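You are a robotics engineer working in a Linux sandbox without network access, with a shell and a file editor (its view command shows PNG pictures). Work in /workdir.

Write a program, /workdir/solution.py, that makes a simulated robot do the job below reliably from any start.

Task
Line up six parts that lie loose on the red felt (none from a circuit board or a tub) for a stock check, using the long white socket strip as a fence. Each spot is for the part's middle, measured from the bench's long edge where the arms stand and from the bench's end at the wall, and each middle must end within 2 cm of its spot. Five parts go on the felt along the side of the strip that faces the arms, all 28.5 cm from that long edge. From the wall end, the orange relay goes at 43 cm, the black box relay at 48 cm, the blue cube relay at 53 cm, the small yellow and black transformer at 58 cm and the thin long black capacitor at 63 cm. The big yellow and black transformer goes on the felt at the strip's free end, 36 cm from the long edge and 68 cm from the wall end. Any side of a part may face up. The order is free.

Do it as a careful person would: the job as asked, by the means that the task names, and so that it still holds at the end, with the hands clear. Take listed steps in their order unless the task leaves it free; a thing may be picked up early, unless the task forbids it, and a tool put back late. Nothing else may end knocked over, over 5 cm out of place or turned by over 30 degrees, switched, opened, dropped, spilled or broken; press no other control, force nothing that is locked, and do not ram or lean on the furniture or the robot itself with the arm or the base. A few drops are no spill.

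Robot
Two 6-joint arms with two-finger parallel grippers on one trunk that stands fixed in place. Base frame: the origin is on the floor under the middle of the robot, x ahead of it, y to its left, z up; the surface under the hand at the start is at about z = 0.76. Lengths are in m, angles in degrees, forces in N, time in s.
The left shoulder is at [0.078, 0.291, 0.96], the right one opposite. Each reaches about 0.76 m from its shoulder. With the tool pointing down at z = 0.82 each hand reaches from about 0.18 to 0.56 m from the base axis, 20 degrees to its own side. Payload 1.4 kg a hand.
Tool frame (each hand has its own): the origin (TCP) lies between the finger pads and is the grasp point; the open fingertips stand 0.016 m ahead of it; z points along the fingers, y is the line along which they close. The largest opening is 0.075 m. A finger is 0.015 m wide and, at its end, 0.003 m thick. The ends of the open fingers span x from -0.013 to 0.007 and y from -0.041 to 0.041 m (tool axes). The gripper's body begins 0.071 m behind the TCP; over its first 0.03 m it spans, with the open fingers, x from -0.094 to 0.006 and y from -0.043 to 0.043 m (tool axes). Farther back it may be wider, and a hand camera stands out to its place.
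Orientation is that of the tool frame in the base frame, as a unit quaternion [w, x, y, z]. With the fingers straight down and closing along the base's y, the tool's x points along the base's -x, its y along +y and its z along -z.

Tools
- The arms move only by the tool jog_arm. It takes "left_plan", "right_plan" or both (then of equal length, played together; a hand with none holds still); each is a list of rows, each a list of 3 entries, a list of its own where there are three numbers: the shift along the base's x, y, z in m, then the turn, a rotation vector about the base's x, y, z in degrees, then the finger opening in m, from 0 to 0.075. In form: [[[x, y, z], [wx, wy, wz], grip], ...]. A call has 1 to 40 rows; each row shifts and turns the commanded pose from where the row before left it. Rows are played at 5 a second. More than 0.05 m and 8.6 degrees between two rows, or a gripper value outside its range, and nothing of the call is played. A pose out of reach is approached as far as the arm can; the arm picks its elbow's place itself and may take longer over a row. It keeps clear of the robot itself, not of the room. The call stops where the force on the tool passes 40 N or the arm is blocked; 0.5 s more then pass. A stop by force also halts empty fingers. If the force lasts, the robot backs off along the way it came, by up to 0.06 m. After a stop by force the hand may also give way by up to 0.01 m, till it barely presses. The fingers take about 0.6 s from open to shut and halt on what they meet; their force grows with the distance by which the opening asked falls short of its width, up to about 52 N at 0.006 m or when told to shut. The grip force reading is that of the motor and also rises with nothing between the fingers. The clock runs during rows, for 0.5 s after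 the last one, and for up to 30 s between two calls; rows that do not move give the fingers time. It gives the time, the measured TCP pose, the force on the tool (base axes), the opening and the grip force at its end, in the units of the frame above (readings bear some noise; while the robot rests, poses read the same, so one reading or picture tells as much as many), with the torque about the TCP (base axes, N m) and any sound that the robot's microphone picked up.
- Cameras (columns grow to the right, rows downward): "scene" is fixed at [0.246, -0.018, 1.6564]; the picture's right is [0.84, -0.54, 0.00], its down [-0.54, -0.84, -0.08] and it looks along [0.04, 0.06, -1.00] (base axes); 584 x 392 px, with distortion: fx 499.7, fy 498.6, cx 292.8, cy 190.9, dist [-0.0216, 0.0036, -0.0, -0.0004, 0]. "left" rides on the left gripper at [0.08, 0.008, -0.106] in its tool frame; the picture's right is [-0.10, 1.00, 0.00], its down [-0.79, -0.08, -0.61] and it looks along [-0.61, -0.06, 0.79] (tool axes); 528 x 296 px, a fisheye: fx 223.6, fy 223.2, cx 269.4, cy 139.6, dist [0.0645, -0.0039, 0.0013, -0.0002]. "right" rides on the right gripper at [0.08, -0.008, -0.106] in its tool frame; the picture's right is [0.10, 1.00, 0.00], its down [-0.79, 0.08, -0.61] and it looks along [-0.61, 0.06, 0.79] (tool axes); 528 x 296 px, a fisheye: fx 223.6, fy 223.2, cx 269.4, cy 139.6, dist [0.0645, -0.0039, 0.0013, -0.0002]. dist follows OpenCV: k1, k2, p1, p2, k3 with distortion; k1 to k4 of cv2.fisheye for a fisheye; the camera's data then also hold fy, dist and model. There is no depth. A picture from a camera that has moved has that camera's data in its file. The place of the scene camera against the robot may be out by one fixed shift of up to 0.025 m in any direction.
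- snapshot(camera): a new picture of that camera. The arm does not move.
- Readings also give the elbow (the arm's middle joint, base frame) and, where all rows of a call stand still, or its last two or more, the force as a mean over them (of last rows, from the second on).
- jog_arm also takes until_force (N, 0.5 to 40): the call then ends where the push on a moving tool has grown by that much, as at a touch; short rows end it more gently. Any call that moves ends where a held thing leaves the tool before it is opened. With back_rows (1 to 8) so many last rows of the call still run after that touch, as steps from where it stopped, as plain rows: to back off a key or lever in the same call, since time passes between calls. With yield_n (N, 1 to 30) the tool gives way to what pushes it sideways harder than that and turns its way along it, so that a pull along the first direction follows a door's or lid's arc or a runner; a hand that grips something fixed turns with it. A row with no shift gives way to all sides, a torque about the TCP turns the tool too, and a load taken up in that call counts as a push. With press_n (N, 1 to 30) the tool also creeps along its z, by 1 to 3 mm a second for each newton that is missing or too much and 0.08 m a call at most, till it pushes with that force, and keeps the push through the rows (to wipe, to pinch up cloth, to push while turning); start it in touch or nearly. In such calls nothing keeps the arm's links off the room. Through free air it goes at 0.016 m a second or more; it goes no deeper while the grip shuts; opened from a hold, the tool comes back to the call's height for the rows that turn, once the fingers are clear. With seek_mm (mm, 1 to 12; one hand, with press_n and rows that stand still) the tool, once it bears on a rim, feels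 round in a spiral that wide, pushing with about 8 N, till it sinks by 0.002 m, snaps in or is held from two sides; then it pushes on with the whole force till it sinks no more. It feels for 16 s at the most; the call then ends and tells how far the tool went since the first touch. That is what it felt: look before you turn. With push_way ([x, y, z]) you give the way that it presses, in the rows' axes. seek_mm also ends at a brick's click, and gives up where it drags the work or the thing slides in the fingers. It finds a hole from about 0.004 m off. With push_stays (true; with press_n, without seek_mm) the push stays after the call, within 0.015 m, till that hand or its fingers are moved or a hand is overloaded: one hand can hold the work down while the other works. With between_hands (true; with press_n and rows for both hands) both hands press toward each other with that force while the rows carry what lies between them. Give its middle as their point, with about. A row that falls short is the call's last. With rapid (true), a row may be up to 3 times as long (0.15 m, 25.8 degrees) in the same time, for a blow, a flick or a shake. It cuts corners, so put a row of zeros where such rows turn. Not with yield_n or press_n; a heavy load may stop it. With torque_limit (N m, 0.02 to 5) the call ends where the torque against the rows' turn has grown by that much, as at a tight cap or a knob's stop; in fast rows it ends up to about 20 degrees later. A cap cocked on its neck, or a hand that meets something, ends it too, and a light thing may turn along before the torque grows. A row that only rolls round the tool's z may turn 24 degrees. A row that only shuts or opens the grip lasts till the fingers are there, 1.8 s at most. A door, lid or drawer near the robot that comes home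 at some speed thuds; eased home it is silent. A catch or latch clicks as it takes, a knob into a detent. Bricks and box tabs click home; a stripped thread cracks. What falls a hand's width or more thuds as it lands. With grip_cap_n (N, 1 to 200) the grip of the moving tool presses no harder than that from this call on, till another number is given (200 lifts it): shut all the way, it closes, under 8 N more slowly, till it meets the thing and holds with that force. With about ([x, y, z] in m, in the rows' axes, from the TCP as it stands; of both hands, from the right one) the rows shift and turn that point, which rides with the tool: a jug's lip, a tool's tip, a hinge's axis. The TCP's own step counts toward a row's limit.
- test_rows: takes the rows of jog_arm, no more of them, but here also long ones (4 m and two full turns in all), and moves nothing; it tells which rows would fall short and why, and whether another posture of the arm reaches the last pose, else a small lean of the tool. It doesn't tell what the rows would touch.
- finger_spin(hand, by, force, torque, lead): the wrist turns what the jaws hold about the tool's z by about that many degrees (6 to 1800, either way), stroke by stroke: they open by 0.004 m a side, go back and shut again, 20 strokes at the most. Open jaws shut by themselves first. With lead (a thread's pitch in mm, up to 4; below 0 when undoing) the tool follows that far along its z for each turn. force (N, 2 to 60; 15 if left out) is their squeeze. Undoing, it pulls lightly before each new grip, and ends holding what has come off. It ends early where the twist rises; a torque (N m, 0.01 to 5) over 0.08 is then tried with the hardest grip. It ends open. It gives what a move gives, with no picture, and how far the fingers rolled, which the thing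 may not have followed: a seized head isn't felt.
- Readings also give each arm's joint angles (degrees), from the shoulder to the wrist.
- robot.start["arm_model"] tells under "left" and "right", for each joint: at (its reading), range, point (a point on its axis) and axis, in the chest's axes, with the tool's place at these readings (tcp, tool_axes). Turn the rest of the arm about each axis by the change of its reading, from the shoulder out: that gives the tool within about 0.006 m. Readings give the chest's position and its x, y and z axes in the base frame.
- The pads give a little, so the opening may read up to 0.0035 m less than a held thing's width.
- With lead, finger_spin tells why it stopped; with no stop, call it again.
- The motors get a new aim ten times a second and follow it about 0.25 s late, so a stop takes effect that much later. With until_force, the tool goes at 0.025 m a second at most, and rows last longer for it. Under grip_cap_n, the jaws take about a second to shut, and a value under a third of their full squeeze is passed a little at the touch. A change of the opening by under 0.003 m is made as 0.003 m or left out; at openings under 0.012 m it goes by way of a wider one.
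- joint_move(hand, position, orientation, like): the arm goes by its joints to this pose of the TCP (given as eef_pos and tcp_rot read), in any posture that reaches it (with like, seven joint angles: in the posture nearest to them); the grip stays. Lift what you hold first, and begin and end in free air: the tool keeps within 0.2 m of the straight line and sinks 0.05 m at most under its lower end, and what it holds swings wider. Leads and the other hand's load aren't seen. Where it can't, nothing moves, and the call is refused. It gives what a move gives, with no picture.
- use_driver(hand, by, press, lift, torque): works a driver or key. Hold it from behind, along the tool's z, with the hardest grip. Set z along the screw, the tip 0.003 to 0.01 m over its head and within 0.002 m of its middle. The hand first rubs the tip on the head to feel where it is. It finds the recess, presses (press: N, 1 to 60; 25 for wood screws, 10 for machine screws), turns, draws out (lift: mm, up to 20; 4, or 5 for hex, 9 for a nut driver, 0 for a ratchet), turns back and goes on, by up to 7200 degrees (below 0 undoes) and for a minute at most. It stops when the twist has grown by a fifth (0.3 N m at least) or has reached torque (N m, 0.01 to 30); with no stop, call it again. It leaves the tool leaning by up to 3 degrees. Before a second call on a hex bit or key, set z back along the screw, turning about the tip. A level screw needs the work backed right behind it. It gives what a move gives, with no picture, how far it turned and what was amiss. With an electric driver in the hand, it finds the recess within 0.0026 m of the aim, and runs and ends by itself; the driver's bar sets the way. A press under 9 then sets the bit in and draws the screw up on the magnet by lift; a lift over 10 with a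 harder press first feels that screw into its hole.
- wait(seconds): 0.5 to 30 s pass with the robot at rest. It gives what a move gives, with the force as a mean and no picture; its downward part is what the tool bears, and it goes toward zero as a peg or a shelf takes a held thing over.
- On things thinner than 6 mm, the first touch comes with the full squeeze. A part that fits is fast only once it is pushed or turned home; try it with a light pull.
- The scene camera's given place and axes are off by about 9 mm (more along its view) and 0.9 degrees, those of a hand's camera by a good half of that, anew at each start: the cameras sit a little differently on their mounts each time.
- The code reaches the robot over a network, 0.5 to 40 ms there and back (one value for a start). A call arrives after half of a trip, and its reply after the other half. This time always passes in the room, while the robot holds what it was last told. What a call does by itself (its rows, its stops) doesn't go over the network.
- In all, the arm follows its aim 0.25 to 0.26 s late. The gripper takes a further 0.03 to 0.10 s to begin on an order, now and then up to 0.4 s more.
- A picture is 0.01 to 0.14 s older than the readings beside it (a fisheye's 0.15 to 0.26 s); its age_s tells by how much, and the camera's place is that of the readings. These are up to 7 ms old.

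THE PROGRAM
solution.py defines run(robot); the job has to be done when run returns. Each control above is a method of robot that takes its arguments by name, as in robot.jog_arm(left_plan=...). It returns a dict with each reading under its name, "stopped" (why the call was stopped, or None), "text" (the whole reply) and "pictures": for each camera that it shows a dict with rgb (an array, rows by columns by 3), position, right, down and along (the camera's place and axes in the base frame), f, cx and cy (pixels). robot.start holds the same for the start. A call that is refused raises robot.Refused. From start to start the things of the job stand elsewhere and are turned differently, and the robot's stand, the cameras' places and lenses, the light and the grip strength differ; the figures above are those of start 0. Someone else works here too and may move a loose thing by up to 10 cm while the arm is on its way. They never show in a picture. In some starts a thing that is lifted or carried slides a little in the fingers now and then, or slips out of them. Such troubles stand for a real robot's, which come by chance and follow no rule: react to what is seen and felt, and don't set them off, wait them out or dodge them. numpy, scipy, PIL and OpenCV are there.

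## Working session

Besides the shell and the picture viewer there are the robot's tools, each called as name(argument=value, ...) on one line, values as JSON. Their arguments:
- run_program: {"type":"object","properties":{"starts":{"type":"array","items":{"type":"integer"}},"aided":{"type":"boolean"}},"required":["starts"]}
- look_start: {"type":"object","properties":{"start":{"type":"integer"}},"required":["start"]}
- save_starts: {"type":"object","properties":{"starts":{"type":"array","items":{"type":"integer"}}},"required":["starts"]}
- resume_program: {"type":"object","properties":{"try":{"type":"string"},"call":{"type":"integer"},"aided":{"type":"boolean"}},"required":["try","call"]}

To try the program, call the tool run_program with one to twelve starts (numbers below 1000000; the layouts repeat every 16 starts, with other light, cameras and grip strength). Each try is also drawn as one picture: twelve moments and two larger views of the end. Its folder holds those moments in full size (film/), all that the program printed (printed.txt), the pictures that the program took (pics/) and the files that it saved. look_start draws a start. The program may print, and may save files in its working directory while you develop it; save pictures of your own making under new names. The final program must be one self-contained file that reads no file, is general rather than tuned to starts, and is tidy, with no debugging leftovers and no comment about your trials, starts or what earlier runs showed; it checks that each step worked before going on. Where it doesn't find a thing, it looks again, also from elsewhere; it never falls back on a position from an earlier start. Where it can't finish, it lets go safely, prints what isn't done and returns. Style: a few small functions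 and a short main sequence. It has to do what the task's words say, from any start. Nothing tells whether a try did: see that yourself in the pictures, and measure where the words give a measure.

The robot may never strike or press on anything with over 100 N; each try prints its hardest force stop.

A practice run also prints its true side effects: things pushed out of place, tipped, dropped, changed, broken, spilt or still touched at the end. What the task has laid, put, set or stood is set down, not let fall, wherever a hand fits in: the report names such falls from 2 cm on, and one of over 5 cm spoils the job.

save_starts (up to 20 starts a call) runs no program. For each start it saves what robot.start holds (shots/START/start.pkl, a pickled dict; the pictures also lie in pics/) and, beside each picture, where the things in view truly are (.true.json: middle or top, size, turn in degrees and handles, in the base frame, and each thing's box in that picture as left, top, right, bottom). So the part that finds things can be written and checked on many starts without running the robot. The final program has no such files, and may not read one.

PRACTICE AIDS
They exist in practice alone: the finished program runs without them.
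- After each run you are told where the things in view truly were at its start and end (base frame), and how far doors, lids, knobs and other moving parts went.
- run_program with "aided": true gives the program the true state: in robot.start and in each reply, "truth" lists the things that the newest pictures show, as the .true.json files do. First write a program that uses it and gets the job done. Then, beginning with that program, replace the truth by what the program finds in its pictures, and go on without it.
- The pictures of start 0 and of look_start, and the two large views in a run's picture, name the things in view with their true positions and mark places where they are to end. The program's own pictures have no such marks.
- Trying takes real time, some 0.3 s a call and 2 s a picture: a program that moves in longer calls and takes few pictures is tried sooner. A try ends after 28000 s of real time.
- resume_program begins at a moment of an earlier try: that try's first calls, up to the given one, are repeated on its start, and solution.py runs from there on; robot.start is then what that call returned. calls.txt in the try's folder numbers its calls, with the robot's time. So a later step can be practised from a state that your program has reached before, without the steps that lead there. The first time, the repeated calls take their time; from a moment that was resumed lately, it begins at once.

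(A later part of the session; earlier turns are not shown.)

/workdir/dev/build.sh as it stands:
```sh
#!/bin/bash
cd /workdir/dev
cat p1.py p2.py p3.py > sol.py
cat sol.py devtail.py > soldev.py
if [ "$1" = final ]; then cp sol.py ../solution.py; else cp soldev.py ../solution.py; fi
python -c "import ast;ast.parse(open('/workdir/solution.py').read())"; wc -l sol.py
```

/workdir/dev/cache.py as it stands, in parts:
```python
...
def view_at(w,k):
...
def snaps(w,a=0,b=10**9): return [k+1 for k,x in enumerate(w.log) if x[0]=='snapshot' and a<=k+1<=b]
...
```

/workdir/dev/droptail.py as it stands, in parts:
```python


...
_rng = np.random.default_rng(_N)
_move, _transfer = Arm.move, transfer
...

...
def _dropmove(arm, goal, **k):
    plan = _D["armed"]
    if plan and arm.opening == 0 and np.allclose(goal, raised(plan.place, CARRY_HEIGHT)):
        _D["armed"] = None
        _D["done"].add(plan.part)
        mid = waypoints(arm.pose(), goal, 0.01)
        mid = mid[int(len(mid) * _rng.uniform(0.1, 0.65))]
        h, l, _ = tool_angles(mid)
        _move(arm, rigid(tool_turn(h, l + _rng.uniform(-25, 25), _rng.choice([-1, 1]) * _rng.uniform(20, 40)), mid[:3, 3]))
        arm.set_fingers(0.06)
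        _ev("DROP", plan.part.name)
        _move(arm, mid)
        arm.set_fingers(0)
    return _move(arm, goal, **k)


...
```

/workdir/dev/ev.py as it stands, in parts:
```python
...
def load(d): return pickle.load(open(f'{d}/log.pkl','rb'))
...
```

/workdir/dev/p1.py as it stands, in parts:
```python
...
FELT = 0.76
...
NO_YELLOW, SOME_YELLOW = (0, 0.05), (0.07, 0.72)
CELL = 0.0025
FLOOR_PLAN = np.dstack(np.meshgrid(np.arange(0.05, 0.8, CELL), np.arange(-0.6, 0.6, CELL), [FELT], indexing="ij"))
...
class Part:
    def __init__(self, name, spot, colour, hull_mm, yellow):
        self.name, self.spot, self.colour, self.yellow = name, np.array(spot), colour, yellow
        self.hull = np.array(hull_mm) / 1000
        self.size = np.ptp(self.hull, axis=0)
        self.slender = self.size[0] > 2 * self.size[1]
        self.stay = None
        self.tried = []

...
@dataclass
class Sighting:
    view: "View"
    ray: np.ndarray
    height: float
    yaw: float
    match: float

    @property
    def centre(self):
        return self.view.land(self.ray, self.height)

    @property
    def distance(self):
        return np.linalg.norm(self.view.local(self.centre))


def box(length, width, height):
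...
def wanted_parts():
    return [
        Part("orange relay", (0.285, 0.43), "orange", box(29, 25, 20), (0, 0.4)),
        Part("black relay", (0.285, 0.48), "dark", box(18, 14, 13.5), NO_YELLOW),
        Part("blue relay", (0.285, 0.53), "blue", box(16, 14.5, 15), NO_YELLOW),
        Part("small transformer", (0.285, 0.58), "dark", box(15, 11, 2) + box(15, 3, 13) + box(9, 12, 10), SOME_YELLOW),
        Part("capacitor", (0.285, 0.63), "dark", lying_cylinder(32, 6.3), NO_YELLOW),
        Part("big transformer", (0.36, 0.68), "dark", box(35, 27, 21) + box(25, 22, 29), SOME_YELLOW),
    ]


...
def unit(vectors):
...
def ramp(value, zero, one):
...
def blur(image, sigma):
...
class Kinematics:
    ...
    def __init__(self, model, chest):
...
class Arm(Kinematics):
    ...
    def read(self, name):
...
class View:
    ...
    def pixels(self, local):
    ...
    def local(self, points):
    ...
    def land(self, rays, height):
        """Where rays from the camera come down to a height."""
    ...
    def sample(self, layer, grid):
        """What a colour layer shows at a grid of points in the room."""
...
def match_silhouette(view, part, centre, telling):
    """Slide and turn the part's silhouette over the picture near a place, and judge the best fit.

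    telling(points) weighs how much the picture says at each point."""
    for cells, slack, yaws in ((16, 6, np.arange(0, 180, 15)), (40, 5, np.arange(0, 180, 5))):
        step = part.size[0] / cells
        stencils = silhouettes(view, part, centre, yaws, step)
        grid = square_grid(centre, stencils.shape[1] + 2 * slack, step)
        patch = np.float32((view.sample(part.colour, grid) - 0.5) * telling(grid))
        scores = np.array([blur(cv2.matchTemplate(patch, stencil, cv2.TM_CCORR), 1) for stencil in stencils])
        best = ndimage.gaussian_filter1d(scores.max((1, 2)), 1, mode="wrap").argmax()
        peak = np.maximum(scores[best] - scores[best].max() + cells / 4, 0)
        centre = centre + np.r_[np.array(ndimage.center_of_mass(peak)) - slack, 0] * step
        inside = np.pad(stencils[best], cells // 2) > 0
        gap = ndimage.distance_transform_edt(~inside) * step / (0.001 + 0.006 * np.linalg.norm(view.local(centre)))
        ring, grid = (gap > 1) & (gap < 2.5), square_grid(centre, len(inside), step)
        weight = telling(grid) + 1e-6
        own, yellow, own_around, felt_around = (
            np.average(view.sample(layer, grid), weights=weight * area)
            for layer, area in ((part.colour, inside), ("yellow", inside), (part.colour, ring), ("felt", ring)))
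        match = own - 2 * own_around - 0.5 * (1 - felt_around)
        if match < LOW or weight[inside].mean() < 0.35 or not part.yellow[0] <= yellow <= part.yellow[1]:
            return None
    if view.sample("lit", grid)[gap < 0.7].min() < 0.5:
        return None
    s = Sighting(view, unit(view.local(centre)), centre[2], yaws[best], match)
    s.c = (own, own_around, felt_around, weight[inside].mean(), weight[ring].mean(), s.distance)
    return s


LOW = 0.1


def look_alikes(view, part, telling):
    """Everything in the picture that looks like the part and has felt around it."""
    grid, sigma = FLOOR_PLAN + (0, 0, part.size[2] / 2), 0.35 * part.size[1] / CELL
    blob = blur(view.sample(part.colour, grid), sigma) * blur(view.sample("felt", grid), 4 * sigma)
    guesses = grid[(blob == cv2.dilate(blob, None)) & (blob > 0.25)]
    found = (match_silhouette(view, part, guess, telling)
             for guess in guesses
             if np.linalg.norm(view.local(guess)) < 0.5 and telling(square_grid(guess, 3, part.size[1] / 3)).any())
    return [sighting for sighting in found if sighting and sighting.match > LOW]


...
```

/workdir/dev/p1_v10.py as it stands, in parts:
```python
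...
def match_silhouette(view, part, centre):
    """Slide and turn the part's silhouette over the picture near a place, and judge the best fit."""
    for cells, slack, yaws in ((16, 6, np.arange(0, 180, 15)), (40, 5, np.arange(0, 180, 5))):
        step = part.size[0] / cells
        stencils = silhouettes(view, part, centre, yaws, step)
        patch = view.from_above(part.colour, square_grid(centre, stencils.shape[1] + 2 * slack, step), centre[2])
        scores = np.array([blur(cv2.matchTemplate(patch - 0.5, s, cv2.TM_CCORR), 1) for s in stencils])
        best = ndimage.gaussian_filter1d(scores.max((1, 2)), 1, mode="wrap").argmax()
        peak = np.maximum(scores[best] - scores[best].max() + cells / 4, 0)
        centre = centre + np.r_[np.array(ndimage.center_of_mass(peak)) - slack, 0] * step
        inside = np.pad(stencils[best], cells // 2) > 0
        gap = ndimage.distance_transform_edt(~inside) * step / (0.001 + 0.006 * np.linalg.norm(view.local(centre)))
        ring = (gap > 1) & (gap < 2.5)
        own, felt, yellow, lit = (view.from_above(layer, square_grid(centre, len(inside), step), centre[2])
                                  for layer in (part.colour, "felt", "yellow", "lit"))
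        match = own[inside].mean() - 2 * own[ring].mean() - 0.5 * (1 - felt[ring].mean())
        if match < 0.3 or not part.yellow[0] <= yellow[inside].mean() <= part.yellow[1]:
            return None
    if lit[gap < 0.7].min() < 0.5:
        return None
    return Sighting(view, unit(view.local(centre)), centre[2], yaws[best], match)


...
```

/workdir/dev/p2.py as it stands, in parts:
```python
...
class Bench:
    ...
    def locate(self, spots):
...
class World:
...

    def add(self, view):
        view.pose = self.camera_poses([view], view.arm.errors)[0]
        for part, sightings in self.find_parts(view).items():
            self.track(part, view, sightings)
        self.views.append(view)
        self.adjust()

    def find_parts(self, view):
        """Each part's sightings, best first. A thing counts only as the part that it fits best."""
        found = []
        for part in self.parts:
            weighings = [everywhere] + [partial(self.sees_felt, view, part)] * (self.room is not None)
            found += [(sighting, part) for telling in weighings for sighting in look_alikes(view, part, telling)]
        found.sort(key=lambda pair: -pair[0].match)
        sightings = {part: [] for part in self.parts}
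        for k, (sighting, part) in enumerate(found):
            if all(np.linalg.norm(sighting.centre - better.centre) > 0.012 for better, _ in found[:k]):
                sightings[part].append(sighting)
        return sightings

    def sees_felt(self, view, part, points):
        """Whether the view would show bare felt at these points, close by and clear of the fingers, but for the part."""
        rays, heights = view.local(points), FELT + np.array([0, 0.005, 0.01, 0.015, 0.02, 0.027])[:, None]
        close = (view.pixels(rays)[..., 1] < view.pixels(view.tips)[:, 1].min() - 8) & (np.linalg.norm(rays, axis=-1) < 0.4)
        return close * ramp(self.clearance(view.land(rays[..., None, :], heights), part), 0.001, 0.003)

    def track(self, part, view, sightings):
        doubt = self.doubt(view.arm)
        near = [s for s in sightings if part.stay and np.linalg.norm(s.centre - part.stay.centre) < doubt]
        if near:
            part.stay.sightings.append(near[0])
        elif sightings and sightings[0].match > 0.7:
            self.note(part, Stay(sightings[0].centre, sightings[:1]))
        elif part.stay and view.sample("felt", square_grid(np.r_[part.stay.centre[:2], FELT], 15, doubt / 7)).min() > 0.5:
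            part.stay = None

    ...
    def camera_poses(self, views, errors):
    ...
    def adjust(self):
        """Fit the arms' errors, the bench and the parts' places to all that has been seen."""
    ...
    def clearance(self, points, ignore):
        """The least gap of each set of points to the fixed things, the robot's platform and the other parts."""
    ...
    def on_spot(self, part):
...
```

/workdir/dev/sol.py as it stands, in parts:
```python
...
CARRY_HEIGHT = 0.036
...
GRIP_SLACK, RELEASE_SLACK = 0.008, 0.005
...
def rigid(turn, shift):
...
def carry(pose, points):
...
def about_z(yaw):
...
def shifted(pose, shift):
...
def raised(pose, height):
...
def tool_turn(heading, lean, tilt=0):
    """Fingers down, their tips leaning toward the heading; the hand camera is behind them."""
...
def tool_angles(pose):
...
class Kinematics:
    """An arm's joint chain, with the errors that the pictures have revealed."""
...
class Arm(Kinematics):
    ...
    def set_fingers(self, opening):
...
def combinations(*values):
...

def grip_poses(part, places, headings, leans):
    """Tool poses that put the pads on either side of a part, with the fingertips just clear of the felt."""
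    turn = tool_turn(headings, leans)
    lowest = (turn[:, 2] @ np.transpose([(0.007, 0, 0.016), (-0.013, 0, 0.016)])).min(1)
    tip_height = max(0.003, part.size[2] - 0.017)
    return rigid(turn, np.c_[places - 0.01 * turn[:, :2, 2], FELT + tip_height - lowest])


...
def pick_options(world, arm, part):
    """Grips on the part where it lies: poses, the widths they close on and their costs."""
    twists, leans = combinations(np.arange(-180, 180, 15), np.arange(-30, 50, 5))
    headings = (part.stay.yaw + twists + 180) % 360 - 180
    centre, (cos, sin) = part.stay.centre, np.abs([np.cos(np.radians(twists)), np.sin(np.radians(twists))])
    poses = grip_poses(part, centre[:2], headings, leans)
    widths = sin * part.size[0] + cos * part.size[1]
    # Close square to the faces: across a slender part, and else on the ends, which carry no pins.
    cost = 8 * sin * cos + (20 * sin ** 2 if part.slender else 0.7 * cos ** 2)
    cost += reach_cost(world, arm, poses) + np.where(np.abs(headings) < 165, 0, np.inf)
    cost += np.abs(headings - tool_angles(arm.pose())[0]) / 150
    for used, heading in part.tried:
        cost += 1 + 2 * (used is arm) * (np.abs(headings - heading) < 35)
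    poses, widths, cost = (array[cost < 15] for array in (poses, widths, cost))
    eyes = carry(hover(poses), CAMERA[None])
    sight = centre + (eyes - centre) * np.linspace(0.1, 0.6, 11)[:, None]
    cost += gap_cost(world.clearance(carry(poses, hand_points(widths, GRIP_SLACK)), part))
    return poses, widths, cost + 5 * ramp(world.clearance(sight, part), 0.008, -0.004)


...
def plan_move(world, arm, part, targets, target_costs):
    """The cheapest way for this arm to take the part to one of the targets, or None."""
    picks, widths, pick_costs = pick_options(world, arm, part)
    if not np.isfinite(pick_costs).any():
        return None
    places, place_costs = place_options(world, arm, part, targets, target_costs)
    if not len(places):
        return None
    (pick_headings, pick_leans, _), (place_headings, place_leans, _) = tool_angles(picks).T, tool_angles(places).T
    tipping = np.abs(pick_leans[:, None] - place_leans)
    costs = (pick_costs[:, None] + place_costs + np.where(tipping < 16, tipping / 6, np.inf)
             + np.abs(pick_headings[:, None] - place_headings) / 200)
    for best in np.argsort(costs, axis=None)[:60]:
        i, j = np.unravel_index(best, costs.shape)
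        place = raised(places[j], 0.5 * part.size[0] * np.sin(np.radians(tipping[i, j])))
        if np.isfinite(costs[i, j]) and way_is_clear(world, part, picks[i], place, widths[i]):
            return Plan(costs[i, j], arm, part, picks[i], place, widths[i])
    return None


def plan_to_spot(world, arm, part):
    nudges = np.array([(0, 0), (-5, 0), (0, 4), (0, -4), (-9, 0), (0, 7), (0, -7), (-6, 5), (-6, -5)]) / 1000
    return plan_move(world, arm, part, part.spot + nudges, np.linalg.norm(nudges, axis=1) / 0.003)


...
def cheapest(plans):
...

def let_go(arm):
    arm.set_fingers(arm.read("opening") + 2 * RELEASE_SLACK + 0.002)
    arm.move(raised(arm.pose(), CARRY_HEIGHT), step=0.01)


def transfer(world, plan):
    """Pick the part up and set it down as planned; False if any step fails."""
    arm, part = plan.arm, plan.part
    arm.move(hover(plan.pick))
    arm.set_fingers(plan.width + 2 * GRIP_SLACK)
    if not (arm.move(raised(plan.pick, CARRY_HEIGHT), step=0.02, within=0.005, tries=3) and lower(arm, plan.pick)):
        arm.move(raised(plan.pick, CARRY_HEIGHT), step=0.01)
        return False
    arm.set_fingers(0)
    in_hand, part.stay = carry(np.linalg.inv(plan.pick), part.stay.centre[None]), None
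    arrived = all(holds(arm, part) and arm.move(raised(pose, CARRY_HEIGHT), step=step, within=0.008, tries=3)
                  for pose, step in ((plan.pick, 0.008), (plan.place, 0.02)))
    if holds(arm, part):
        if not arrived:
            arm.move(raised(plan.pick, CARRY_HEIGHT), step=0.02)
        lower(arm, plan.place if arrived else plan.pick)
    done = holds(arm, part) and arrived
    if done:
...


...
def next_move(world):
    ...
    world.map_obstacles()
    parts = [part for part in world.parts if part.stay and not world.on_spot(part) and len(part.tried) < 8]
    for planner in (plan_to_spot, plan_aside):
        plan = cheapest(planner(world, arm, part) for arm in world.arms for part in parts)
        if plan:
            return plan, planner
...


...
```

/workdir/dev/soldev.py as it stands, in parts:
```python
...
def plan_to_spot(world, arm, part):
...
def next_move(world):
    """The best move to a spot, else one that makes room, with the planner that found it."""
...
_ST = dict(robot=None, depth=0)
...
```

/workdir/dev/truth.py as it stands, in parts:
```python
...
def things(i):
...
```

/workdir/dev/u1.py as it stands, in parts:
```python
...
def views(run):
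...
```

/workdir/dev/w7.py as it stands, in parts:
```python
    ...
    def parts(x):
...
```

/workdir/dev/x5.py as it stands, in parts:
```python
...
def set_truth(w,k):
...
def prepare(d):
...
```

View /workdir/dev/t.png

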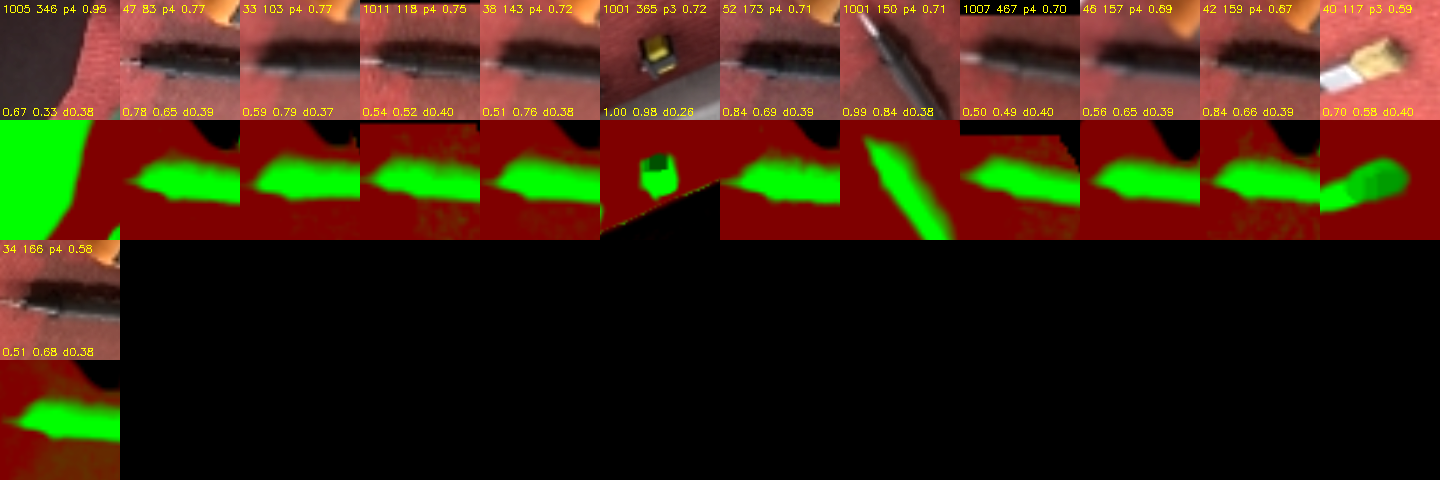

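```bash
cd /workdir/dev; python - <<'E'
s=open('p1.py').read()
s=s.replace('''    s = Sighting(view, unit(view.local(centre)), centre[2], yaws[best], match)
    s.c = (own, own_around, felt_around, weight[inside].mean(), weight[ring].mean(), s.distance)
    return s


LOW = 0.1
''','''    return Sighting(view, unit(view.local(centre)), centre[2], yaws[best], match)
''')
s=s.replace("if match < LOW or weight[inside].mean() < 0.35 or","if match < 0.3 or min(weight[inside].mean(), weight[ring].mean() + 0.15) < 0.4 or")
a=s.index('def look_alikes')
s=s[:a]+'''def look_alikes(view, part, telling=lambda points: np.ones(points.shape[:-1]), within=0.5):
    """Everything within some distance that looks like the part and has felt around it."""
    grid, sigma = FLOOR_PLAN + (0, 0, part.size[2] / 2), 0.35 * part.size[1] / CELL
    blob = blur(view.sample(part.colour, grid), sigma) * blur(view.sample("felt", grid), 4 * sigma)
    peaks = (blob == cv2.dilate(blob, None)) & (blob > 0.25) & (np.linalg.norm(view.local(grid), axis=2) < within)
    found = (match_silhouette(view, part, guess, telling) for guess in grid[peaks])
    return [sighting for sighting in found if sighting and sighting.match > 0.55]


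def best_fits(sightings):
    """Best first; a thing counts only as the part that it fits best."""
    ranked = sorted(sightings, key=lambda sighting: -sighting.match)
    return [sighting for k, sighting in enumerate(ranked)
            if all(np.linalg.norm(sighting.centre - better.centre) > 0.012 for better in ranked[:k])]
'''
s=s.replace('''class Sighting:
    view: "View"
''','''class Sighting:
    part: Part
    view: "View"
''').replace("return Sighting(view, unit","return Sighting(part, view, unit")
s=s.replace('''    def __init__(self, name, spot, colour, hull_mm, yellow):
        self.name, self.spot, self.colour, self.yellow = name, np.array(spot), colour, yellow
''','''    def __init__(self, name, spot, colour, hull_mm, yellow, side_pins=False):
        self.name, self.spot, self.colour, self.yellow, self.side_pins = name, np.array(spot), colour, yellow, side_pins
''')
s=s.replace('box(29, 25, 20), (0, 0.4)),','box(29, 25, 20), (0, 0.4), side_pins=True),').replace('box(25, 22, 29), SOME_YELLOW),','box(25, 22, 29), SOME_YELLOW, side_pins=True),')
open('p1.py','w').write(s)

s=open('p2.py').read()
a=s.index('    def add(self'); b=s.index('    def track')
s=s[:a]+'''    def add(self, view):
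        view.pose = self.camera_poses([view], view.arm.errors)[0]
        found = self.find_parts(view)
        for part in self.parts:
            self.track(part, view, [sighting for sighting in found if sighting.part is part])
        self.views.append(view)
        self.adjust()

    def find_parts(self, view):
        """A part that does not stand out on open felt is also sought close by, lying against known things."""
        found = best_fits(sighting for part in self.parts for sighting in look_alikes(view, part))
        finger_row = view.pixels(view.tips)[:, 1].min()
        for part in self.parts:
            if self.room is not None and not any(s.part is part and s.match > 0.7 for s in found):
                crowded = look_alikes(view, part, partial(self.sees_felt, view, part), within=0.35)
                found = best_fits(found + [s for s in crowded if view.pixels(s.ray)[1] < finger_row - 8])
        return found

    def sees_felt(self, view, part, points):
        """Whether the view would show bare felt at these points, were the part not there."""
        heights = FELT + np.array([0, 0.005, 0.01, 0.015, 0.02, 0.027])[:, None]
        return ramp(self.clearance(view.land(view.local(points)[..., None, :], heights), part), 0.001, 0.003)

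'''+s[b:]
open('p2.py','w').write(s)
E
./build.sh
cat > x11.py <<'E'
from x5 import *
import collections
for d in sys.argv[1:]:
    w,first=prepare(d); t0=time.time(); n=0; st=collections.Counter(); hard=[]
    for k in snaps(w,first+1):
        v=view_at(w,k); set_truth(w,k); n+=1
        F=w.find_parts(v)
        for s in F:
            e=np.linalg.norm((s.centre-s.part.stay.centre)[:2])
            if e>0.012:
                st['fp']+=1
                if s.match>0.66: print('  FP',d,k,s.part.name,round(s.match,2),(s.centre[:2]*1000).round(),round(e*1000),round(s.distance,2))
            else:
                st['ok']+=1
                if s.part is w.parts[1] and ((d.endswith('1005') and k>286) or (d.endswith('1007') and k>360)): hard.append(int(s.match*100))
    print(d,n,round((time.time()-t0)/n,2),dict(st),hard,flush=True)
E
export OMP_NUM_THREADS=1
(python x11.py 010_start1005 010_start1001 009_start33 009_start34 009_start36 009_start37 009_start38 &
python x11.py 010_start1007 010_start1011  009_start40 009_start46 009_start47 010_start42 010_start43 010_start52; wait)
```

```text
925 sol.py
010_start1005 122 0.99 {'ok': 434, 'fp': 6} [62, 71, 76, 73, 66, 55, 67, 55, 66, 72, 59, 72, 78, 62, 77, 70, 77, 73, 66, 59, 74, 75, 57, 68, 59, 71]
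010_start1007 129 1.19 {'ok': 453} [70, 69, 63, 58, 65, 64, 67, 68, 70, 76, 85, 72, 68, 69, 63, 64, 62, 82, 62, 80, 71, 60, 70, 71, 74, 64, 84, 63, 70]
  FP 010_start1001 362 small transformer 0.7 [534.  97.] 166 0.32
  FP 010_start1001 365 small transformer 0.71 [532.  98.] 165 0.26
010_start1001 43 1.18 {'ok': 132, 'fp': 4} []
009_start33 18 1.16 {'ok': 64} []
010_start1011 43 1.02 {'ok': 168, 'fp': 1} []
009_start34 20 1.11 {'ok': 83, 'fp': 1} []
009_start40 16 1.35 {'ok': 53} []
009_start36 21 1.07 {'ok': 97} []
009_start46 20 1.33 {'ok': 82, 'fp': 1} []
009_start37 16 1.12 {'ok': 61} []
009_start47 19 1.19 {'ok': 66} []
009_start38 16 1.2 {'ok': 68} []
010_start42 19 1.11 {'ok': 74} []
010_start43 16 1.09 {'ok': 54} []
010_start52 19 1.15 {'ok': 79} []
```

```bash
cd /workdir/dev; python - <<'E'
s=open('p3.py').read()
def rep(a,b):
    global s
    assert s.count(a)==1,a
    s=s.replace(a,b)
rep('''def grip_poses(part, places, headings, leans):
    """Tool poses that put the pads on either side of a part, with the fingertips just clear of the felt."""
''','''def ahead(headings):
    return about_z(headings)[..., 0]


def grip_poses(part, places, headings, leans):
    """Tool poses that put the pads on either side of a part, with the fingertips just clear of the felt."""
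''')
rep('''    """Grips on the part where it lies: poses, the widths they close on and their costs."""
    twists, leans = combinations(np.arange(-180, 180, 15), np.arange(-30, 50, 5))
''','''    """Grips on the part where it lies: poses, the widths they close on, how far short of its middle, and costs."""
    twists, leans, setbacks = combinations(np.arange(-180, 180, 15), np.arange(-30, 50, 5), [0, 0.006, 0.01])
''')
rep('''    poses = grip_poses(part, centre[:2], headings, leans)
''','''    poses = grip_poses(part, (centre - setbacks[:, None] * ahead(headings))[:, :2], headings, leans)
''')
rep('''    # Close square to the faces: across a slender part, and else on the ends, which carry no pins.
    cost = 8 * sin * cos + (20 * sin ** 2 if part.slender else 0.7 * cos ** 2)
''','''    # Close square to the faces: across a slender part, and not on pins.
    cost = 8 * sin * cos + 10 * part.slender * sin ** 2 + (0.5 + 7 * part.side_pins) * cos ** 2 + setbacks / 0.0025
''')
rep('''    poses, widths, cost = (array[cost < 15] for array in (poses, widths, cost))
''','''    poses, widths, setbacks, cost = (array[cost < 25] for array in (poses, widths, setbacks, cost))
''')
rep('''    return poses, widths, cost + 5 *''','''    return poses, widths, setbacks, cost + 5 *''')
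rep('''    picks, widths, pick_costs = pick_options''','''    picks, widths, setbacks, pick_costs = pick_options''')
rep('''        place = raised(places[j], 0.5 * part.size[0] * np.sin(np.radians(tipping[i, j])))
''','''        place = raised(places[j], 0.5 * part.size[0] * np.sin(np.radians(tipping[i, j])))
        place = shifted(place, -setbacks[i] * ahead(place_headings[j]))
''')
rep('''    return plan_move(world, arm, part, part.spot + nudges, np.linalg.norm(nudges, axis=1) / 0.003)
''','''    costs = np.linalg.norm(nudges, axis=1) / 0.003 + 12 * world.hems_in_stray(part, world.bench.locate(part.spot))
    return plan_move(world, arm, part, part.spot + nudges, costs)
''')
rep('''def let_go(arm):
    arm.set_fingers(arm.read("opening") + 2 * RELEASE_SLACK + 0.002)
    arm.move(raised(arm.pose(), CARRY_HEIGHT), step=0.01)
''','''def let_go(arm, on_pins):
    """Open and rise. A finger can wedge between pins, so after a grip on them rock it free first."""
    arm.set_fingers(arm.read("opening") + 2 * RELEASE_SLACK + 0.002)
    pose = arm.pose()
    for tilt in (12, -12, 0) if on_pins else ():
        arm.move(rigid(tool_turn(*tool_angles(pose) + (0, 0, tilt)), pose[:3, 3] - (0, 0, abs(tilt) / 4000)), tries=1)
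    arm.move(raised(pose, CARRY_HEIGHT), step=0.01)
''')
rep('''    in_hand, part.stay = carry(''','''    on_pins = part.side_pins and abs(ahead(part.stay.yaw) @ plan.pick[:3, 1]) < 0.85
    in_hand, part.stay = carry(''')
rep("    let_go(arm)\n","    let_go(arm, on_pins)\n")
rep('''    parts = [part for part in world.parts if part.stay and not world.on_spot(part) and len(part.tried) < 8]
    for planner in (plan_to_spot, plan_aside):
        plan = cheapest(planner(world, arm, part) for arm in world.arms for part in parts)
''','''    strays = world.strays()
    in_the_way = [part for part in world.parts if part.stay and world.hems_in_stray(part, part.stay.centre[:2])]
    for planner, parts, tries in ((plan_to_spot, strays, 8), (plan_aside, strays, 6), (plan_aside, in_the_way, 6)):
        plan = cheapest(planner(world, arm, part) for arm in world.arms for part in parts if len(part.tried) < tries)
''')
open('p3.py','w').write(s)
s=open('p2.py').read()
s+='''
    def strays(self):
        return [part for part in self.parts if part.stay and not self.on_spot(part)]

    def hems_in_stray(self, part, place):
        """Whether the part, at that place, is in the fingers' way to another that has yet to be moved."""
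        return any(np.linalg.norm(other.stay.centre[:2] - place) < 0.045 for other in self.strays() if other is not part)
'''
open('p2.py','w').write(s)
E
./build.sh; cat sol.py > ../solution.py; cat >> ../solution.py <<'E'

def run(robot):
    arm=Arm.__new__(Arm)
    import pickle
    st=pickle.load(open('/workdir/runs/010_start44/log.pkl','rb'))[0]
    Kinematics.__init__(arm,st['arm_model']['left'],np.array(st['chest position']))
    arm.robot,arm.side,arm.reading,arm.opening,arm.trail=robot,'left',robot.start,0,np.zeros(6)
    m=Arm.move
    def move(a,*x,**k):
        o=m(a,*x,**k); r=a.reading; t=r['truth']; t=t['things'] if isinstance(t,dict) else t
        print(np.round(a.pose()[:3,3]*1000),tool_angles(a.pose()).round(),r['left_wrist_force'],[(x['centre'],x['yaw'],x['tilt']) for x in t if x['name']=='orange power relay']); return o
    Arm.move=move
    let_go(arm,True)
E
```

```text
944 sol.py
```

resume_program(try="010_start44", call=73, aided=true)

```text
start 44: the program ran to its end; ended at 178 s after 6 calls; force stops 0; side effects: none; picture: runs/013_start44/film.png
truly, at the start (base frame, m): orange power relay middle [0.321, 0.098, 0.77], turned 2.0 degrees; repair bench middle [0.57, -0.44, 0.745], turned 90.0 degrees; blue relay middle [0.247, 0.028, 0.767], turned -25.0 degrees; small yellow transformer middle [0.401, 0.02, 0.767], turned 140.0 degrees; black relay middle [0.39, 0.11, 0.767], turned 90.0 degrees; long black capacitor middle [0.35, -0.03, 0.766], turned -180.0 degrees; spare transformer middle [0.49, -0.106, 0.775], turned -51.0 degrees; yellow box capacitor middle [0.348, -0.23, 0.77], turned 90.0 degrees; blue box capacitor middle [0.387, -0.218, 0.77], turned 90.0 degrees; brown can capacitor middle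 [0.33, -0.262, 0.77], turned 90.0 degrees; yellow taped choke middle [0.354, -0.26, 0.77], turned 90.0 degrees; green power supply board middle [0.37, -0.27, 0.769], turned 90.0 degrees; soldering iron plug middle [0.558, -0.01, 0.804], turned 90.0 degrees; solder wire reel middle [0.548, -0.287, 0.774], turned 70.0 degrees; cross screwdriver middle [0.23, -0.45, 0.775], turned 90.0 degrees
truly, at the end (base frame, m): orange power relay middle [0.476, 0.159, 0.77], turned -16.0 degrees; repair bench middle [0.57, -0.44, 0.745], turned 90.0 degrees; blue relay middle [0.247, 0.028, 0.767], turned -25.0 degrees; small yellow transformer middle [0.401, 0.02, 0.767], turned 140.0 degrees; black relay middle [0.39, 0.11, 0.767], turned 90.0 degrees; long black capacitor middle [0.35, -0.03, 0.766], turned -180.0 degrees; spare transformer middle [0.49, -0.106, 0.775], turned -51.0 degrees; soldering iron plug middle [0.558, -0.01, 0.804], turned 90.0 degrees; brown can capacitor middle [0.33, -0.262, 0.77], turned 90.0 degrees; yellow taped choke middle [0.354, -0.26, 0.77], turned 90.0 degrees; yellow box capacitor middle [0.348, -0.23, 0.77], turned 90.0 degrees; green power supply board middle [0.37, -0.27, 0.769], turned 90.0 degrees; blue box capacitor middle [0.387, -0.218, 0.77], turned 90.0 degrees; black test probe middle [0.715, 0.105, 0.765], turned 0.0 degrees; cross screwdriver middle [0.23, -0.45, 0.775], turned 90.0 degrees; orange multimeter middle [0.735, 0.18, 0.781], turned 90.0 degrees
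[471. 158. 780.] [ 5. 20.  9.] [-4.2, 2.0, 4.4] [([0.476, 0.153, 0.772], 1.0, 9)]
[471. 163. 780.] [  4.  20. -12.] [2.5, -1.0, 7.4] [([0.476, 0.154, 0.773], -9.0, 13)]
[472. 160. 776.] [ 4. 21. -2.] [-4.9, 1.8, 7.0] [([0.478, 0.154, 0.77], -4.0, 0)]
[472. 163. 814.] [ 4. 20. -1.] [-0.4, -0.8, -2.2] [([0.476, 0.159, 0.77], -16.0, 0)]
```

```bash
cd /workdir/dev; python - <<'E'
s=open('droptail.py').read()
s=s.replace('''        mid = mid[int(len(mid) * _rng.uniform(0.1, 0.65))]
        h, l, _ = tool_angles(mid)
        _move(arm, rigid(tool_turn(h, l + _rng.uniform(-25, 25), _rng.choice([-1, 1]) * _rng.uniform(20, 40)), mid[:3, 3]))
        arm.set_fingers(0.06)
''','''        if _N < 2000:
            mid = mid[int(len(mid) * _rng.uniform(0.1, 0.65))]
            h, l, _ = tool_angles(mid)
            _move(arm, rigid(tool_turn(h, l + _rng.uniform(-25, 25), _rng.choice([-1, 1]) * _rng.uniform(20, 40)), mid[:3, 3]))
        else:
            b = _ST["robot"].world.bench
            du = 0.024 - plan.part.size[0] / 2 + _rng.uniform(-0.005, 0)
            mid = shifted(goal, np.r_[np.array([du, _rng.uniform(-0.028, 0.028)]) @ b.axes, 0])
            h, l, _ = tool_angles(mid)
            _move(arm, goal)
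            _move(arm, rigid(tool_turn(h + _rng.uniform(-25, 25), l + _rng.uniform(-15, 15), _rng.uniform(-10, 10)), mid[:3, 3]))
        arm.set_fingers(0.06)
''')
open('droptail.py','w').write(s)
E
./build.sh; cat soldev.py droptail.py > ../solution.py
cat > x12.py <<'E'
from x5 import *
w,first=prepare('009_start36'); 
for a in w.arms: a.reading=w.log[first-2][2]
t=time.time(); m=next_move(w); print(time.time()-t, m[0].part.name,m[0].cost,m[0].width)
for p in w.parts:
    for a in w.arms:
        pl=plan_to_spot(w,a,p); print(p.name,a.side,pl and (round(pl.cost,1),round(pl.width*1000),tool_angles(pl.pick).round(),tool_angles(pl.place).round()))
E
OMP_NUM_THREADS=1 python x12.py
```

```text
944 sol.py
8.240877389907837 orange relay 0.5110080489096458 0.029
orange relay left (np.float64(0.5), 29, array([-18.,  20.,   0.]), array([ 0., 20.,  0.]))
orange relay right None
black relay left (np.float64(0.8), 14, array([ 0., 20.,  0.]), array([ 0., 20.,  0.]))
black relay right (np.float64(6.0), 18, array([90., 45.,  0.]), array([30., 45.,  0.]))
blue relay left (np.float64(0.7), 15, array([41., 20.,  0.]), array([ 0., 20.,  0.]))
blue relay right (np.float64(3.8), 15, array([41., 30., -0.]), array([15., 40.,  0.]))
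small transformer left (np.float64(0.8), 12, array([-2., 20.,  0.]), array([ 0., 20.,  0.]))
small transformer right (np.float64(1.7), 12, array([-2., 35.,  0.]), array([ 0., 35.,  0.]))
capacitor left (np.float64(2.4), 13, array([-90.,  15.,   0.]), array([ 0., 15.,  0.]))
capacitor right (np.float64(4.4), 13, array([90., 25., -0.]), array([15., 25., -0.]))
big transformer left (np.float64(8.7), 35, array([-72.,  35.,   0.]), array([-60.,  35.,   0.]))
big transformer right (np.float64(10.1), 44, array([78., 45.,  0.]), array([75., 45.,  0.]))
```

run_program(starts=[1005,1007,2000,2004,2009,2014], aided=true)

```text
start 1005: the program ran to its end; ended at 965 s after 361 calls; force stops 0; side effects: none; picture: runs/014_start1005/film.png
truly, at the start (base frame, m): orange power relay middle [0.374, 0.06, 0.77], turned 32.0 degrees; repair bench middle [0.127, -0.608, 0.745], turned 45.0 degrees; blue relay middle [0.318, -0.095, 0.767], turned -111.0 degrees; small yellow transformer middle [0.339, -0.184, 0.767], turned -86.0 degrees; black relay middle [0.389, -0.092, 0.767], turned 45.0 degrees; long black capacitor middle [0.262, -0.163, 0.766], turned 135.0 degrees; spare transformer middle [0.269, -0.231, 0.775], turned -167.0 degrees; soldering iron plug middle [0.423, -0.296, 0.804], turned 45.0 degrees; blue box capacitor middle [0.155, -0.322, 0.77], turned 45.0 degrees; solder wire reel middle [0.22, -0.485, 0.774], turned 25.0 degrees; green power supply board middle [0.106, -0.347, 0.769], turned 45.0 degrees; insulating tape middle [0.318, -0.601, 0.769], turned 45.0 degrees; black test probe middle [0.615, -0.325, 0.765], turned -45.0 degrees; brass wool middle [0.201, -0.626, 0.781], slid to -0.0 (shut 0.0, open 0.014); brass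 wool tip cleaner middle [0.201, -0.626, 0.775], turned 45.0 degrees; black flux brush middle [0.064, -0.528, 0.764], turned 48.0 degrees
truly, at the end (base frame, m): orange power relay middle [0.487, -0.116, 0.77], turned 48.0 degrees; repair bench middle [0.127, -0.608, 0.745], turned 45.0 degrees; blue relay middle [0.416, -0.186, 0.767], turned 137.0 degrees; small yellow transformer middle [0.38, -0.22, 0.767], turned -135.0 degrees; black relay middle [0.451, -0.15, 0.767], turned 56.0 degrees; long black capacitor middle [0.349, -0.259, 0.766], turned 44.0 degrees; spare transformer middle [0.363, -0.349, 0.775], turned -43.0 degrees; soldering iron plug middle [0.423, -0.296, 0.804], turned 45.0 degrees; green power supply board middle [0.106, -0.347, 0.769], turned 45.0 degrees; solder wire reel middle [0.22, -0.485, 0.774], turned 25.0 degrees; insulating tape middle [0.318, -0.601, 0.769], turned 45.0 degrees; brass wool middle [0.201, -0.626, 0.781], slid to -0.0 (shut 0.0, open 0.014); brass wool tip cleaner middle [0.201, -0.626, 0.775], turned 45.0 degrees; black test probe middle [0.615, -0.325, 0.765], turned -45.0 degrees; bench mains switch middle [0.601, -0.106, 0.797], turned to -12.0 degrees (shut -12.0, open 12.0); soldering iron cord middle [0.392, -0.654, 0.767]
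truly, parts that move: brass wool slides from 0 (shut) to 14 (open) mm: -0 at the start, -0 to -0 on the way, -0 at the end; bench mains switch turns from -12 (shut) to 12 (open) degrees: -12 at the start, -12 to -12 on the way, -12 at the end; bottom right parts cabinet drawer slides from 0 (shut) to 125 (open) mm: 0 at the start, 0 to 0 on the way, 0 at the end; third right parts cabinet drawer slides from 0 (shut) to 125 (open) mm: 0 at the start, 0 to 0 on the way, 0 at the end; second right parts cabinet drawer slides from 0 (shut) to 125 (open) mm: 0 at the start, 0 to 0 on the way, 0 at the end; top right parts cabinet drawer slides from 0 (shut) to 125 (open) mm: 0 at the start, 0 to 0 on the way, 0 at the end; bottom third parts cabinet drawer slides from 0 (shut) to 125 (open) mm: 0 at the start, 0 to 0 on the way, 0 at the end; third third parts cabinet drawer slides from 0 (shut) to 125 (open) mm: 0 at the start, 0 to 0 on the way, 0 at the end
calls 361 views 56 transfers 13 stops 0 robot 966s real 993s

start 1007: the program ran to its end; ended at 2004 s after 728 calls; force stops 0; side effects: none; picture: runs/014_start1007/film.png
truly, at the start (base frame, m): orange power relay middle [0.234, 0.236, 0.77], turned 53.0 degrees; repair bench middle [0.52, -0.39, 0.745], turned 90.0 degrees; blue relay middle [0.185, 0.131, 0.767], turned -117.0 degrees; small yellow transformer middle [0.32, 0.096, 0.767], turned 14.0 degrees; black relay middle [0.34, 0.16, 0.767], turned 90.0 degrees; long black capacitor middle [0.3, 0.02, 0.766], turned -180.0 degrees; spare transformer middle [0.356, -0.11, 0.775], turned 166.0 degrees; blue box capacitor middle [0.337, -0.168, 0.77], turned 90.0 degrees; yellow box capacitor middle [0.298, -0.18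, 0.77], turned 90.0 degrees; blue disc varistor middle [0.273, -0.184, 0.77], turned 90.0 degrees; brown can capacitor middle [0.28, -0.212, 0.77], turned 90.0 degrees; yellow taped choke middle [0.304, -0.21, 0.77], turned 90.0 degrees; green power supply board middle [0.32, -0.22, 0.769], turned 90.0 degrees; bench mains switch middle [0.5, 0.301, 0.797], turned to -12.0 degrees (shut -12.0, open 12.0); soldering iron plug middle [0.508, 0.04, 0.804], turned 90.0 degrees; solder wire reel middle [0.498, -0.237, 0.774], turned 70.0 degrees
truly, at the end (base frame, m): orange power relay middle [0.432, 0.209, 0.77], turned 90.0 degrees; repair bench middle [0.52, -0.39, 0.745], turned 90.0 degrees; blue relay middle [0.428, 0.108, 0.767], turned -180.0 degrees; small yellow transformer middle [0.441, 0.151, 0.766], turned -90.0 degrees; black relay middle [0.425, 0.153, 0.767], turned 177.0 degrees; long black capacitor middle [0.429, 0.01, 0.766], turned -91.0 degrees; spare transformer middle [0.498, -0.044, 0.775], turned -180.0 degrees; brown can capacitor middle [0.28, -0.212, 0.77], turned 90.0 degrees; yellow taped choke middle [0.304, -0.21, 0.77], turned 90.0 degrees; green power supply board middle [0.32, -0.22, 0.769], turned 90.0 degrees; blue disc varistor middle [0.273, -0.184, 0.77], turned 90.0 degrees; yellow box capacitor middle [0.298, -0.18, 0.77], turned 90.0 degrees; cross screwdriver middle [0.18, -0.4, 0.775], turned 90.0 degrees; blue box capacitor middle [0.337, -0.168, 0.77], turned 90.0 degrees; black flux brush middle [0.419, -0.378, 0.764], turned 93.0 degrees; bench mains switch middle [0.5, 0.301, 0.797], turned to -12.0 degrees (shut -12.0, open 12.0)
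truly, parts that move: bench mains switch turns from -12 (shut) to 12 (open) degrees: -12 at the start, -12 to -12 on the way, -12 at the end; multimeter dial turns from 0 (shut) to 180 (open) degrees: 0 at the start, 0 to 0 on the way, 0 at the end; brass wool slides from 0 (shut) to 14 (open) mm: -0 at the start, -0 to -0 on the way, -0 at the end; bottom right parts cabinet drawer slides from 0 (shut) to 125 (open) mm: 0 at the start, 0 to 0 on the way, 0 at the end; third right parts cabinet drawer slides from 0 (shut) to 125 (open) mm: 0 at the start, 0 to 0 on the way, 0 at the end; second right parts cabinet drawer slides from 0 (shut) to 125 (open) mm: 0 at the start, 0 to 0 on the way, 0 at the end; tweezers leg turns from 0 (shut) to 5 (open) degrees: -0 at the start, -0 to -0 on the way, -0 at the end
Not done: the black relay was not seen on its spot.
Not done: the small transformer was not seen on its spot.
calls 728 views 157 transfers 16 stops 0 robot 2004s real 2106s

start 2000: the program ran to its end; ended at 759 s after 285 calls; force stops 0; side effects: none; picture: runs/014_start2000/film.png
truly, at the start (base frame, m): orange power relay middle [0.265, 0.206, 0.77], turned 49.0 degrees; repair bench middle [0.57, -0.44, 0.745], turned 90.0 degrees; blue relay middle [0.287, 0.034, 0.767], turned 121.0 degrees; small yellow transformer middle [0.395, 0.012, 0.767], turned -160.0 degrees; black relay middle [0.39, 0.11, 0.767], turned 90.0 degrees; long black capacitor middle [0.35, -0.03, 0.766], turned -180.0 degrees; spare transformer middle [0.381, -0.138, 0.775], turned -117.0 degrees; bench mains switch middle [0.55, 0.251, 0.797], turned to -12.0 degrees (shut -12.0, open 12.0); blue disc varistor middle [0.323, -0.234, 0.77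], turned 90.0 degrees; yellow box capacitor middle [0.348, -0.23, 0.77], turned 90.0 degrees; blue box capacitor middle [0.387, -0.218, 0.77], turned 90.0 degrees; brown can capacitor middle [0.33, -0.262, 0.77], turned 90.0 degrees; yellow taped choke middle [0.354, -0.26, 0.77], turned 90.0 degrees; green power supply board middle [0.37, -0.27, 0.769], turned 90.0 degrees; soldering iron plug middle [0.558, -0.01, 0.804], turned 90.0 degrees; solder wire reel middle [0.548, -0.287, 0.774], turned 70.0 degrees
truly, at the end (base frame, m): orange power relay middle [0.476, 0.16, 0.774], turned 83.0 degrees; repair bench middle [0.57, -0.44, 0.745], turned 90.0 degrees; blue relay middle [0.473, 0.058, 0.768], turned 175.0 degrees; small yellow transformer middle [0.476, 0.014, 0.768], turned 160.0 degrees; black relay middle [0.475, 0.118, 0.769], turned 106.0 degrees; long black capacitor middle [0.473, -0.034, 0.766], turned -106.0 degrees; spare transformer middle [0.54, -0.095, 0.775], turned -24.0 degrees; brown can capacitor middle [0.33, -0.262, 0.77], turned 90.0 degrees; blue disc varistor middle [0.323, -0.234, 0.77], turned 90.0 degrees; yellow taped choke middle [0.354, -0.26, 0.77], turned 90.0 degrees; yellow box capacitor middle [0.348, -0.23, 0.77], turned 90.0 degrees; green power supply board middle [0.37, -0.27, 0.769], turned 90.0 degrees; blue box capacitor middle [0.387, -0.218, 0.77], turned 90.0 degrees; cross screwdriver middle [0.23, -0.45, 0.775], turned 90.0 degrees; black flux brush middle [0.47, -0.428, 0.764], turned 93.0 degrees; bench mains switch middle [0.55, 0.251, 0.797], turned to -12.0 degrees (shut -12.0, open 12.0)
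truly, parts that move: bench mains switch turns from -12 (shut) to 12 (open) degrees: -12 at the start, -12 to -12 on the way, -12 at the end; bottom right parts cabinet drawer slides from 0 (shut) to 125 (open) mm: 0 at the start, 0 to 0 on the way, 0 at the end; second right parts cabinet drawer slides from 0 (shut) to 125 (open) mm: 0 at the start, 0 to 0 on the way, 0 at the end; multimeter dial turns from 0 (shut) to 180 (open) degrees: 0 at the start, 0 to 0 on the way, 0 at the end
calls 285 views 40 transfers 10 stops 0 robot 759s real 807s

start 2004: the program ran to its end; ended at 951 s after 360 calls; force stops 3, the hardest at 40 N; side effects: none; picture: runs/014_start2004/film.png
truly, at the start (base frame, m): orange power relay middle [0.324, 0.127, 0.77], turned -108.0 degrees; repair bench middle [0.62, -0.39, 0.745], turned 90.0 degrees; blue relay middle [0.324, 0.046, 0.767], turned -139.0 degrees; small yellow transformer middle [0.429, 0.043, 0.767], turned -2.0 degrees; black relay middle [0.44, 0.16, 0.767], turned 90.0 degrees; long black capacitor middle [0.4, 0.02, 0.766], turned -180.0 degrees; spare transformer middle [0.567, -0.053, 0.775], turned 18.0 degrees; blue disc varistor middle [0.373, -0.184, 0.77], turned 90.0 degrees; yellow box capacitor middle [0.398, -0.18, 0.77], turned 90.0 degrees; brown can capacitor middle [0.38, -0.212, 0.77], turned 90.0 degrees; blue box capacitor middle [0.437, -0.168, 0.77], turned 90.0 degrees; yellow taped choke middle [0.404, -0.21, 0.77], turned 90.0 degrees; green power supply board middle [0.42, -0.22, 0.769], turned 90.0 degrees; soldering iron plug middle [0.608, 0.04, 0.804], turned 90.0 degrees; bench mains switch middle [0.6, 0.301, 0.797], turned to -12.0 degrees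 (shut -12.0, open 12.0); cross screwdriver middle [0.28, -0.4, 0.775], turned 90.0 degrees
truly, at the end (base frame, m): orange power relay middle [0.521, 0.208, 0.77], turned -105.0 degrees; repair bench middle [0.62, -0.39, 0.745], turned 90.0 degrees; blue relay middle [0.522, 0.106, 0.768], turned 136.0 degrees; small yellow transformer middle [0.518, 0.057, 0.766], turned 120.0 degrees; black relay middle [0.523, 0.156, 0.769], turned 106.0 degrees; long black capacitor middle [0.524, 0.016, 0.766], turned 95.0 degrees; spare transformer middle [0.597, -0.042, 0.776], turned 15.0 degrees; cross screwdriver middle [0.28, -0.4, 0.775], turned 90.0 degrees; brown can capacitor middle [0.38, -0.212, 0.77], turned 90.0 degrees; blue disc varistor middle [0.373, -0.184, 0.77], turned 90.0 degrees; yellow taped choke middle [0.404, -0.21, 0.77], turned 90.0 degrees; yellow box capacitor middle [0.398, -0.18, 0.77], turned 90.0 degrees; green power supply board middle [0.42, -0.22, 0.769], turned 90.0 degrees; blue box capacitor middle [0.437, -0.168, 0.77], turned 90.0 degrees; bottom right parts cabinet drawer middle [0.065, 0.559, 0.949], slid to 0.0 (shut 0.0, open 0.125); third right parts cabinet drawer middle [0.065, 0.559, 1.022], slid to 0.0 (shut 0.0, open 0.125)
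truly, parts that move: bench mains switch turns from -12 (shut) to 12 (open) degrees: -12 at the start, -12 to -12 on the way, -12 at the end; bottom right parts cabinet drawer slides from 0 (shut) to 125 (open) mm: 0 at the start, 0 to 0 on the way, 0 at the end; third right parts cabinet drawer slides from 0 (shut) to 125 (open) mm: 0 at the start, 0 to 0 on the way, 0 at the end; second right parts cabinet drawer slides from 0 (shut) to 125 (open) mm: 0 at the start, 0 to 0 on the way, 0 at the end; multimeter dial turns from 0 (shut) to 180 (open) degrees: 0 at the start, 0 to 0 on the way, 0 at the end
calls 360 views 60 transfers 11 stops 3 robot 951s real 1044s

start 2009: the program ran to its end; ended at 859 s after 326 calls; force stops 0; side effects: none; picture: runs/014_start2009/film.png
truly, at the start (base frame, m): orange power relay middle [0.256, 0.258, 0.77], turned -151.0 degrees; repair bench middle [0.62, -0.34, 0.745], turned 90.0 degrees; blue relay middle [0.402, 0.183, 0.767], turned -3.0 degrees; small yellow transformer middle [0.45, 0.176, 0.767], turned -142.0 degrees; black relay middle [0.44, 0.21, 0.767], turned 90.0 degrees; long black capacitor middle [0.4, 0.07, 0.766], turned -180.0 degrees; spare transformer middle [0.433, 0.002, 0.775], turned -104.0 degrees; blue disc varistor middle [0.373, -0.134, 0.77], turned 90.0 degrees; yellow box capacitor middle [0.398, -0.13, 0.77], turned 90.0 degrees; brown can capacitor middle [0.38, -0.162, 0.77], turned 90.0 degrees; yellow taped choke middle [0.404, -0.16, 0.77], turned 90.0 degrees; blue box capacitor middle [0.437, -0.118, 0.77], turned 90.0 degrees; green power supply board middle [0.42, -0.17, 0.769], turned 90.0 degrees; bench mains switch middle [0.6, 0.351, 0.797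], turned to -12.0 degrees (shut -12.0, open 12.0); soldering iron plug middle [0.608, 0.09, 0.804], turned 90.0 degrees; cross screwdriver middle [0.28, -0.35, 0.775], turned 90.0 degrees
truly, at the end (base frame, m): 
truly, parts that move: bench mains switch turns from -12 (shut) to 12 (open) degrees: -12 at the start, -12 to -12 on the way, -12 at the end; bottom right parts cabinet drawer slides from 0 (shut) to 125 (open) mm: 0 at the start, 0 to 0 on the way, 0 at the end; third right parts cabinet drawer slides from 0 (shut) to 125 (open) mm: 0 at the start, 0 to 0 on the way, 0 at the end; multimeter dial turns from 0 (shut) to 180 (open) degrees: 0 at the start, 0 to 0 on the way, 0 at the end; fume fan vanes turns from 0 (shut) to 180 (open) degrees: -0 at the start, -0 to -0 on the way, -0 at the end
calls 326 views 46 transfers 12 stops 0 robot 860s real 903s

start 2014: the program ran to its end; ended at 1109 s after 386 calls; force stops 0; side effects: none; picture: runs/014_start2014/film.png
truly, at the start (base frame, m): orange power relay middle [0.263, 0.158, 0.77], turned -39.0 degrees; repair bench middle [0.52, -0.39, 0.745], turned 90.0 degrees; blue relay middle [0.219, 0.079, 0.767], turned -64.0 degrees; small yellow transformer middle [0.35, 0.091, 0.767], turned -37.0 degrees; black relay middle [0.34, 0.16, 0.767], turned 90.0 degrees; long black capacitor middle [0.3, 0.02, 0.766], turned -180.0 degrees; spare transformer middle [0.321, -0.068, 0.775], turned 162.0 degrees; yellow box capacitor middle [0.298, -0.18, 0.77], turned 90.0 degrees; blue box capacitor middle [0.337, -0.168, 0.77], turned 90.0 degrees; blue disc varistor middle [0.273, -0.184, 0.77], turned 90.0 degrees; brown can capacitor middle [0.28, -0.212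, 0.77], turned 90.0 degrees; yellow taped choke middle [0.304, -0.21, 0.77], turned 90.0 degrees; green power supply board middle [0.32, -0.22, 0.769], turned 90.0 degrees; bench mains switch middle [0.5, 0.301, 0.797], turned to -12.0 degrees (shut -12.0, open 12.0); soldering iron plug middle [0.508, 0.04, 0.804], turned 90.0 degrees; solder wire reel middle [0.498, -0.237, 0.774], turned 70.0 degrees
truly, at the end (base frame, m): 
truly, parts that move: bench mains switch turns from -12 (shut) to 12 (open) degrees: -12 at the start, -12 to -12 on the way, -12 at the end; multimeter dial turns from 0 (shut) to 180 (open) degrees: 0 at the start, 0 to 0 on the way, 0 at the end; bottom right parts cabinet drawer slides from 0 (shut) to 125 (open) mm: 0 at the start, 0 to 0 on the way, 0 at the end; brass wool slides from 0 (shut) to 14 (open) mm: -0 at the start, -0 to -0 on the way, -0 at the end; tweezers leg turns from 0 (shut) to 5 (open) degrees: -0 at the start, -0 to -0 on the way, -0 at the end; second right parts cabinet drawer slides from 0 (shut) to 125 (open) mm: 0 at the start, 0 to 0 on the way, 0 at the end
calls 386 views 66 transfers 11 stops 0 robot 1109s real 1209s
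```

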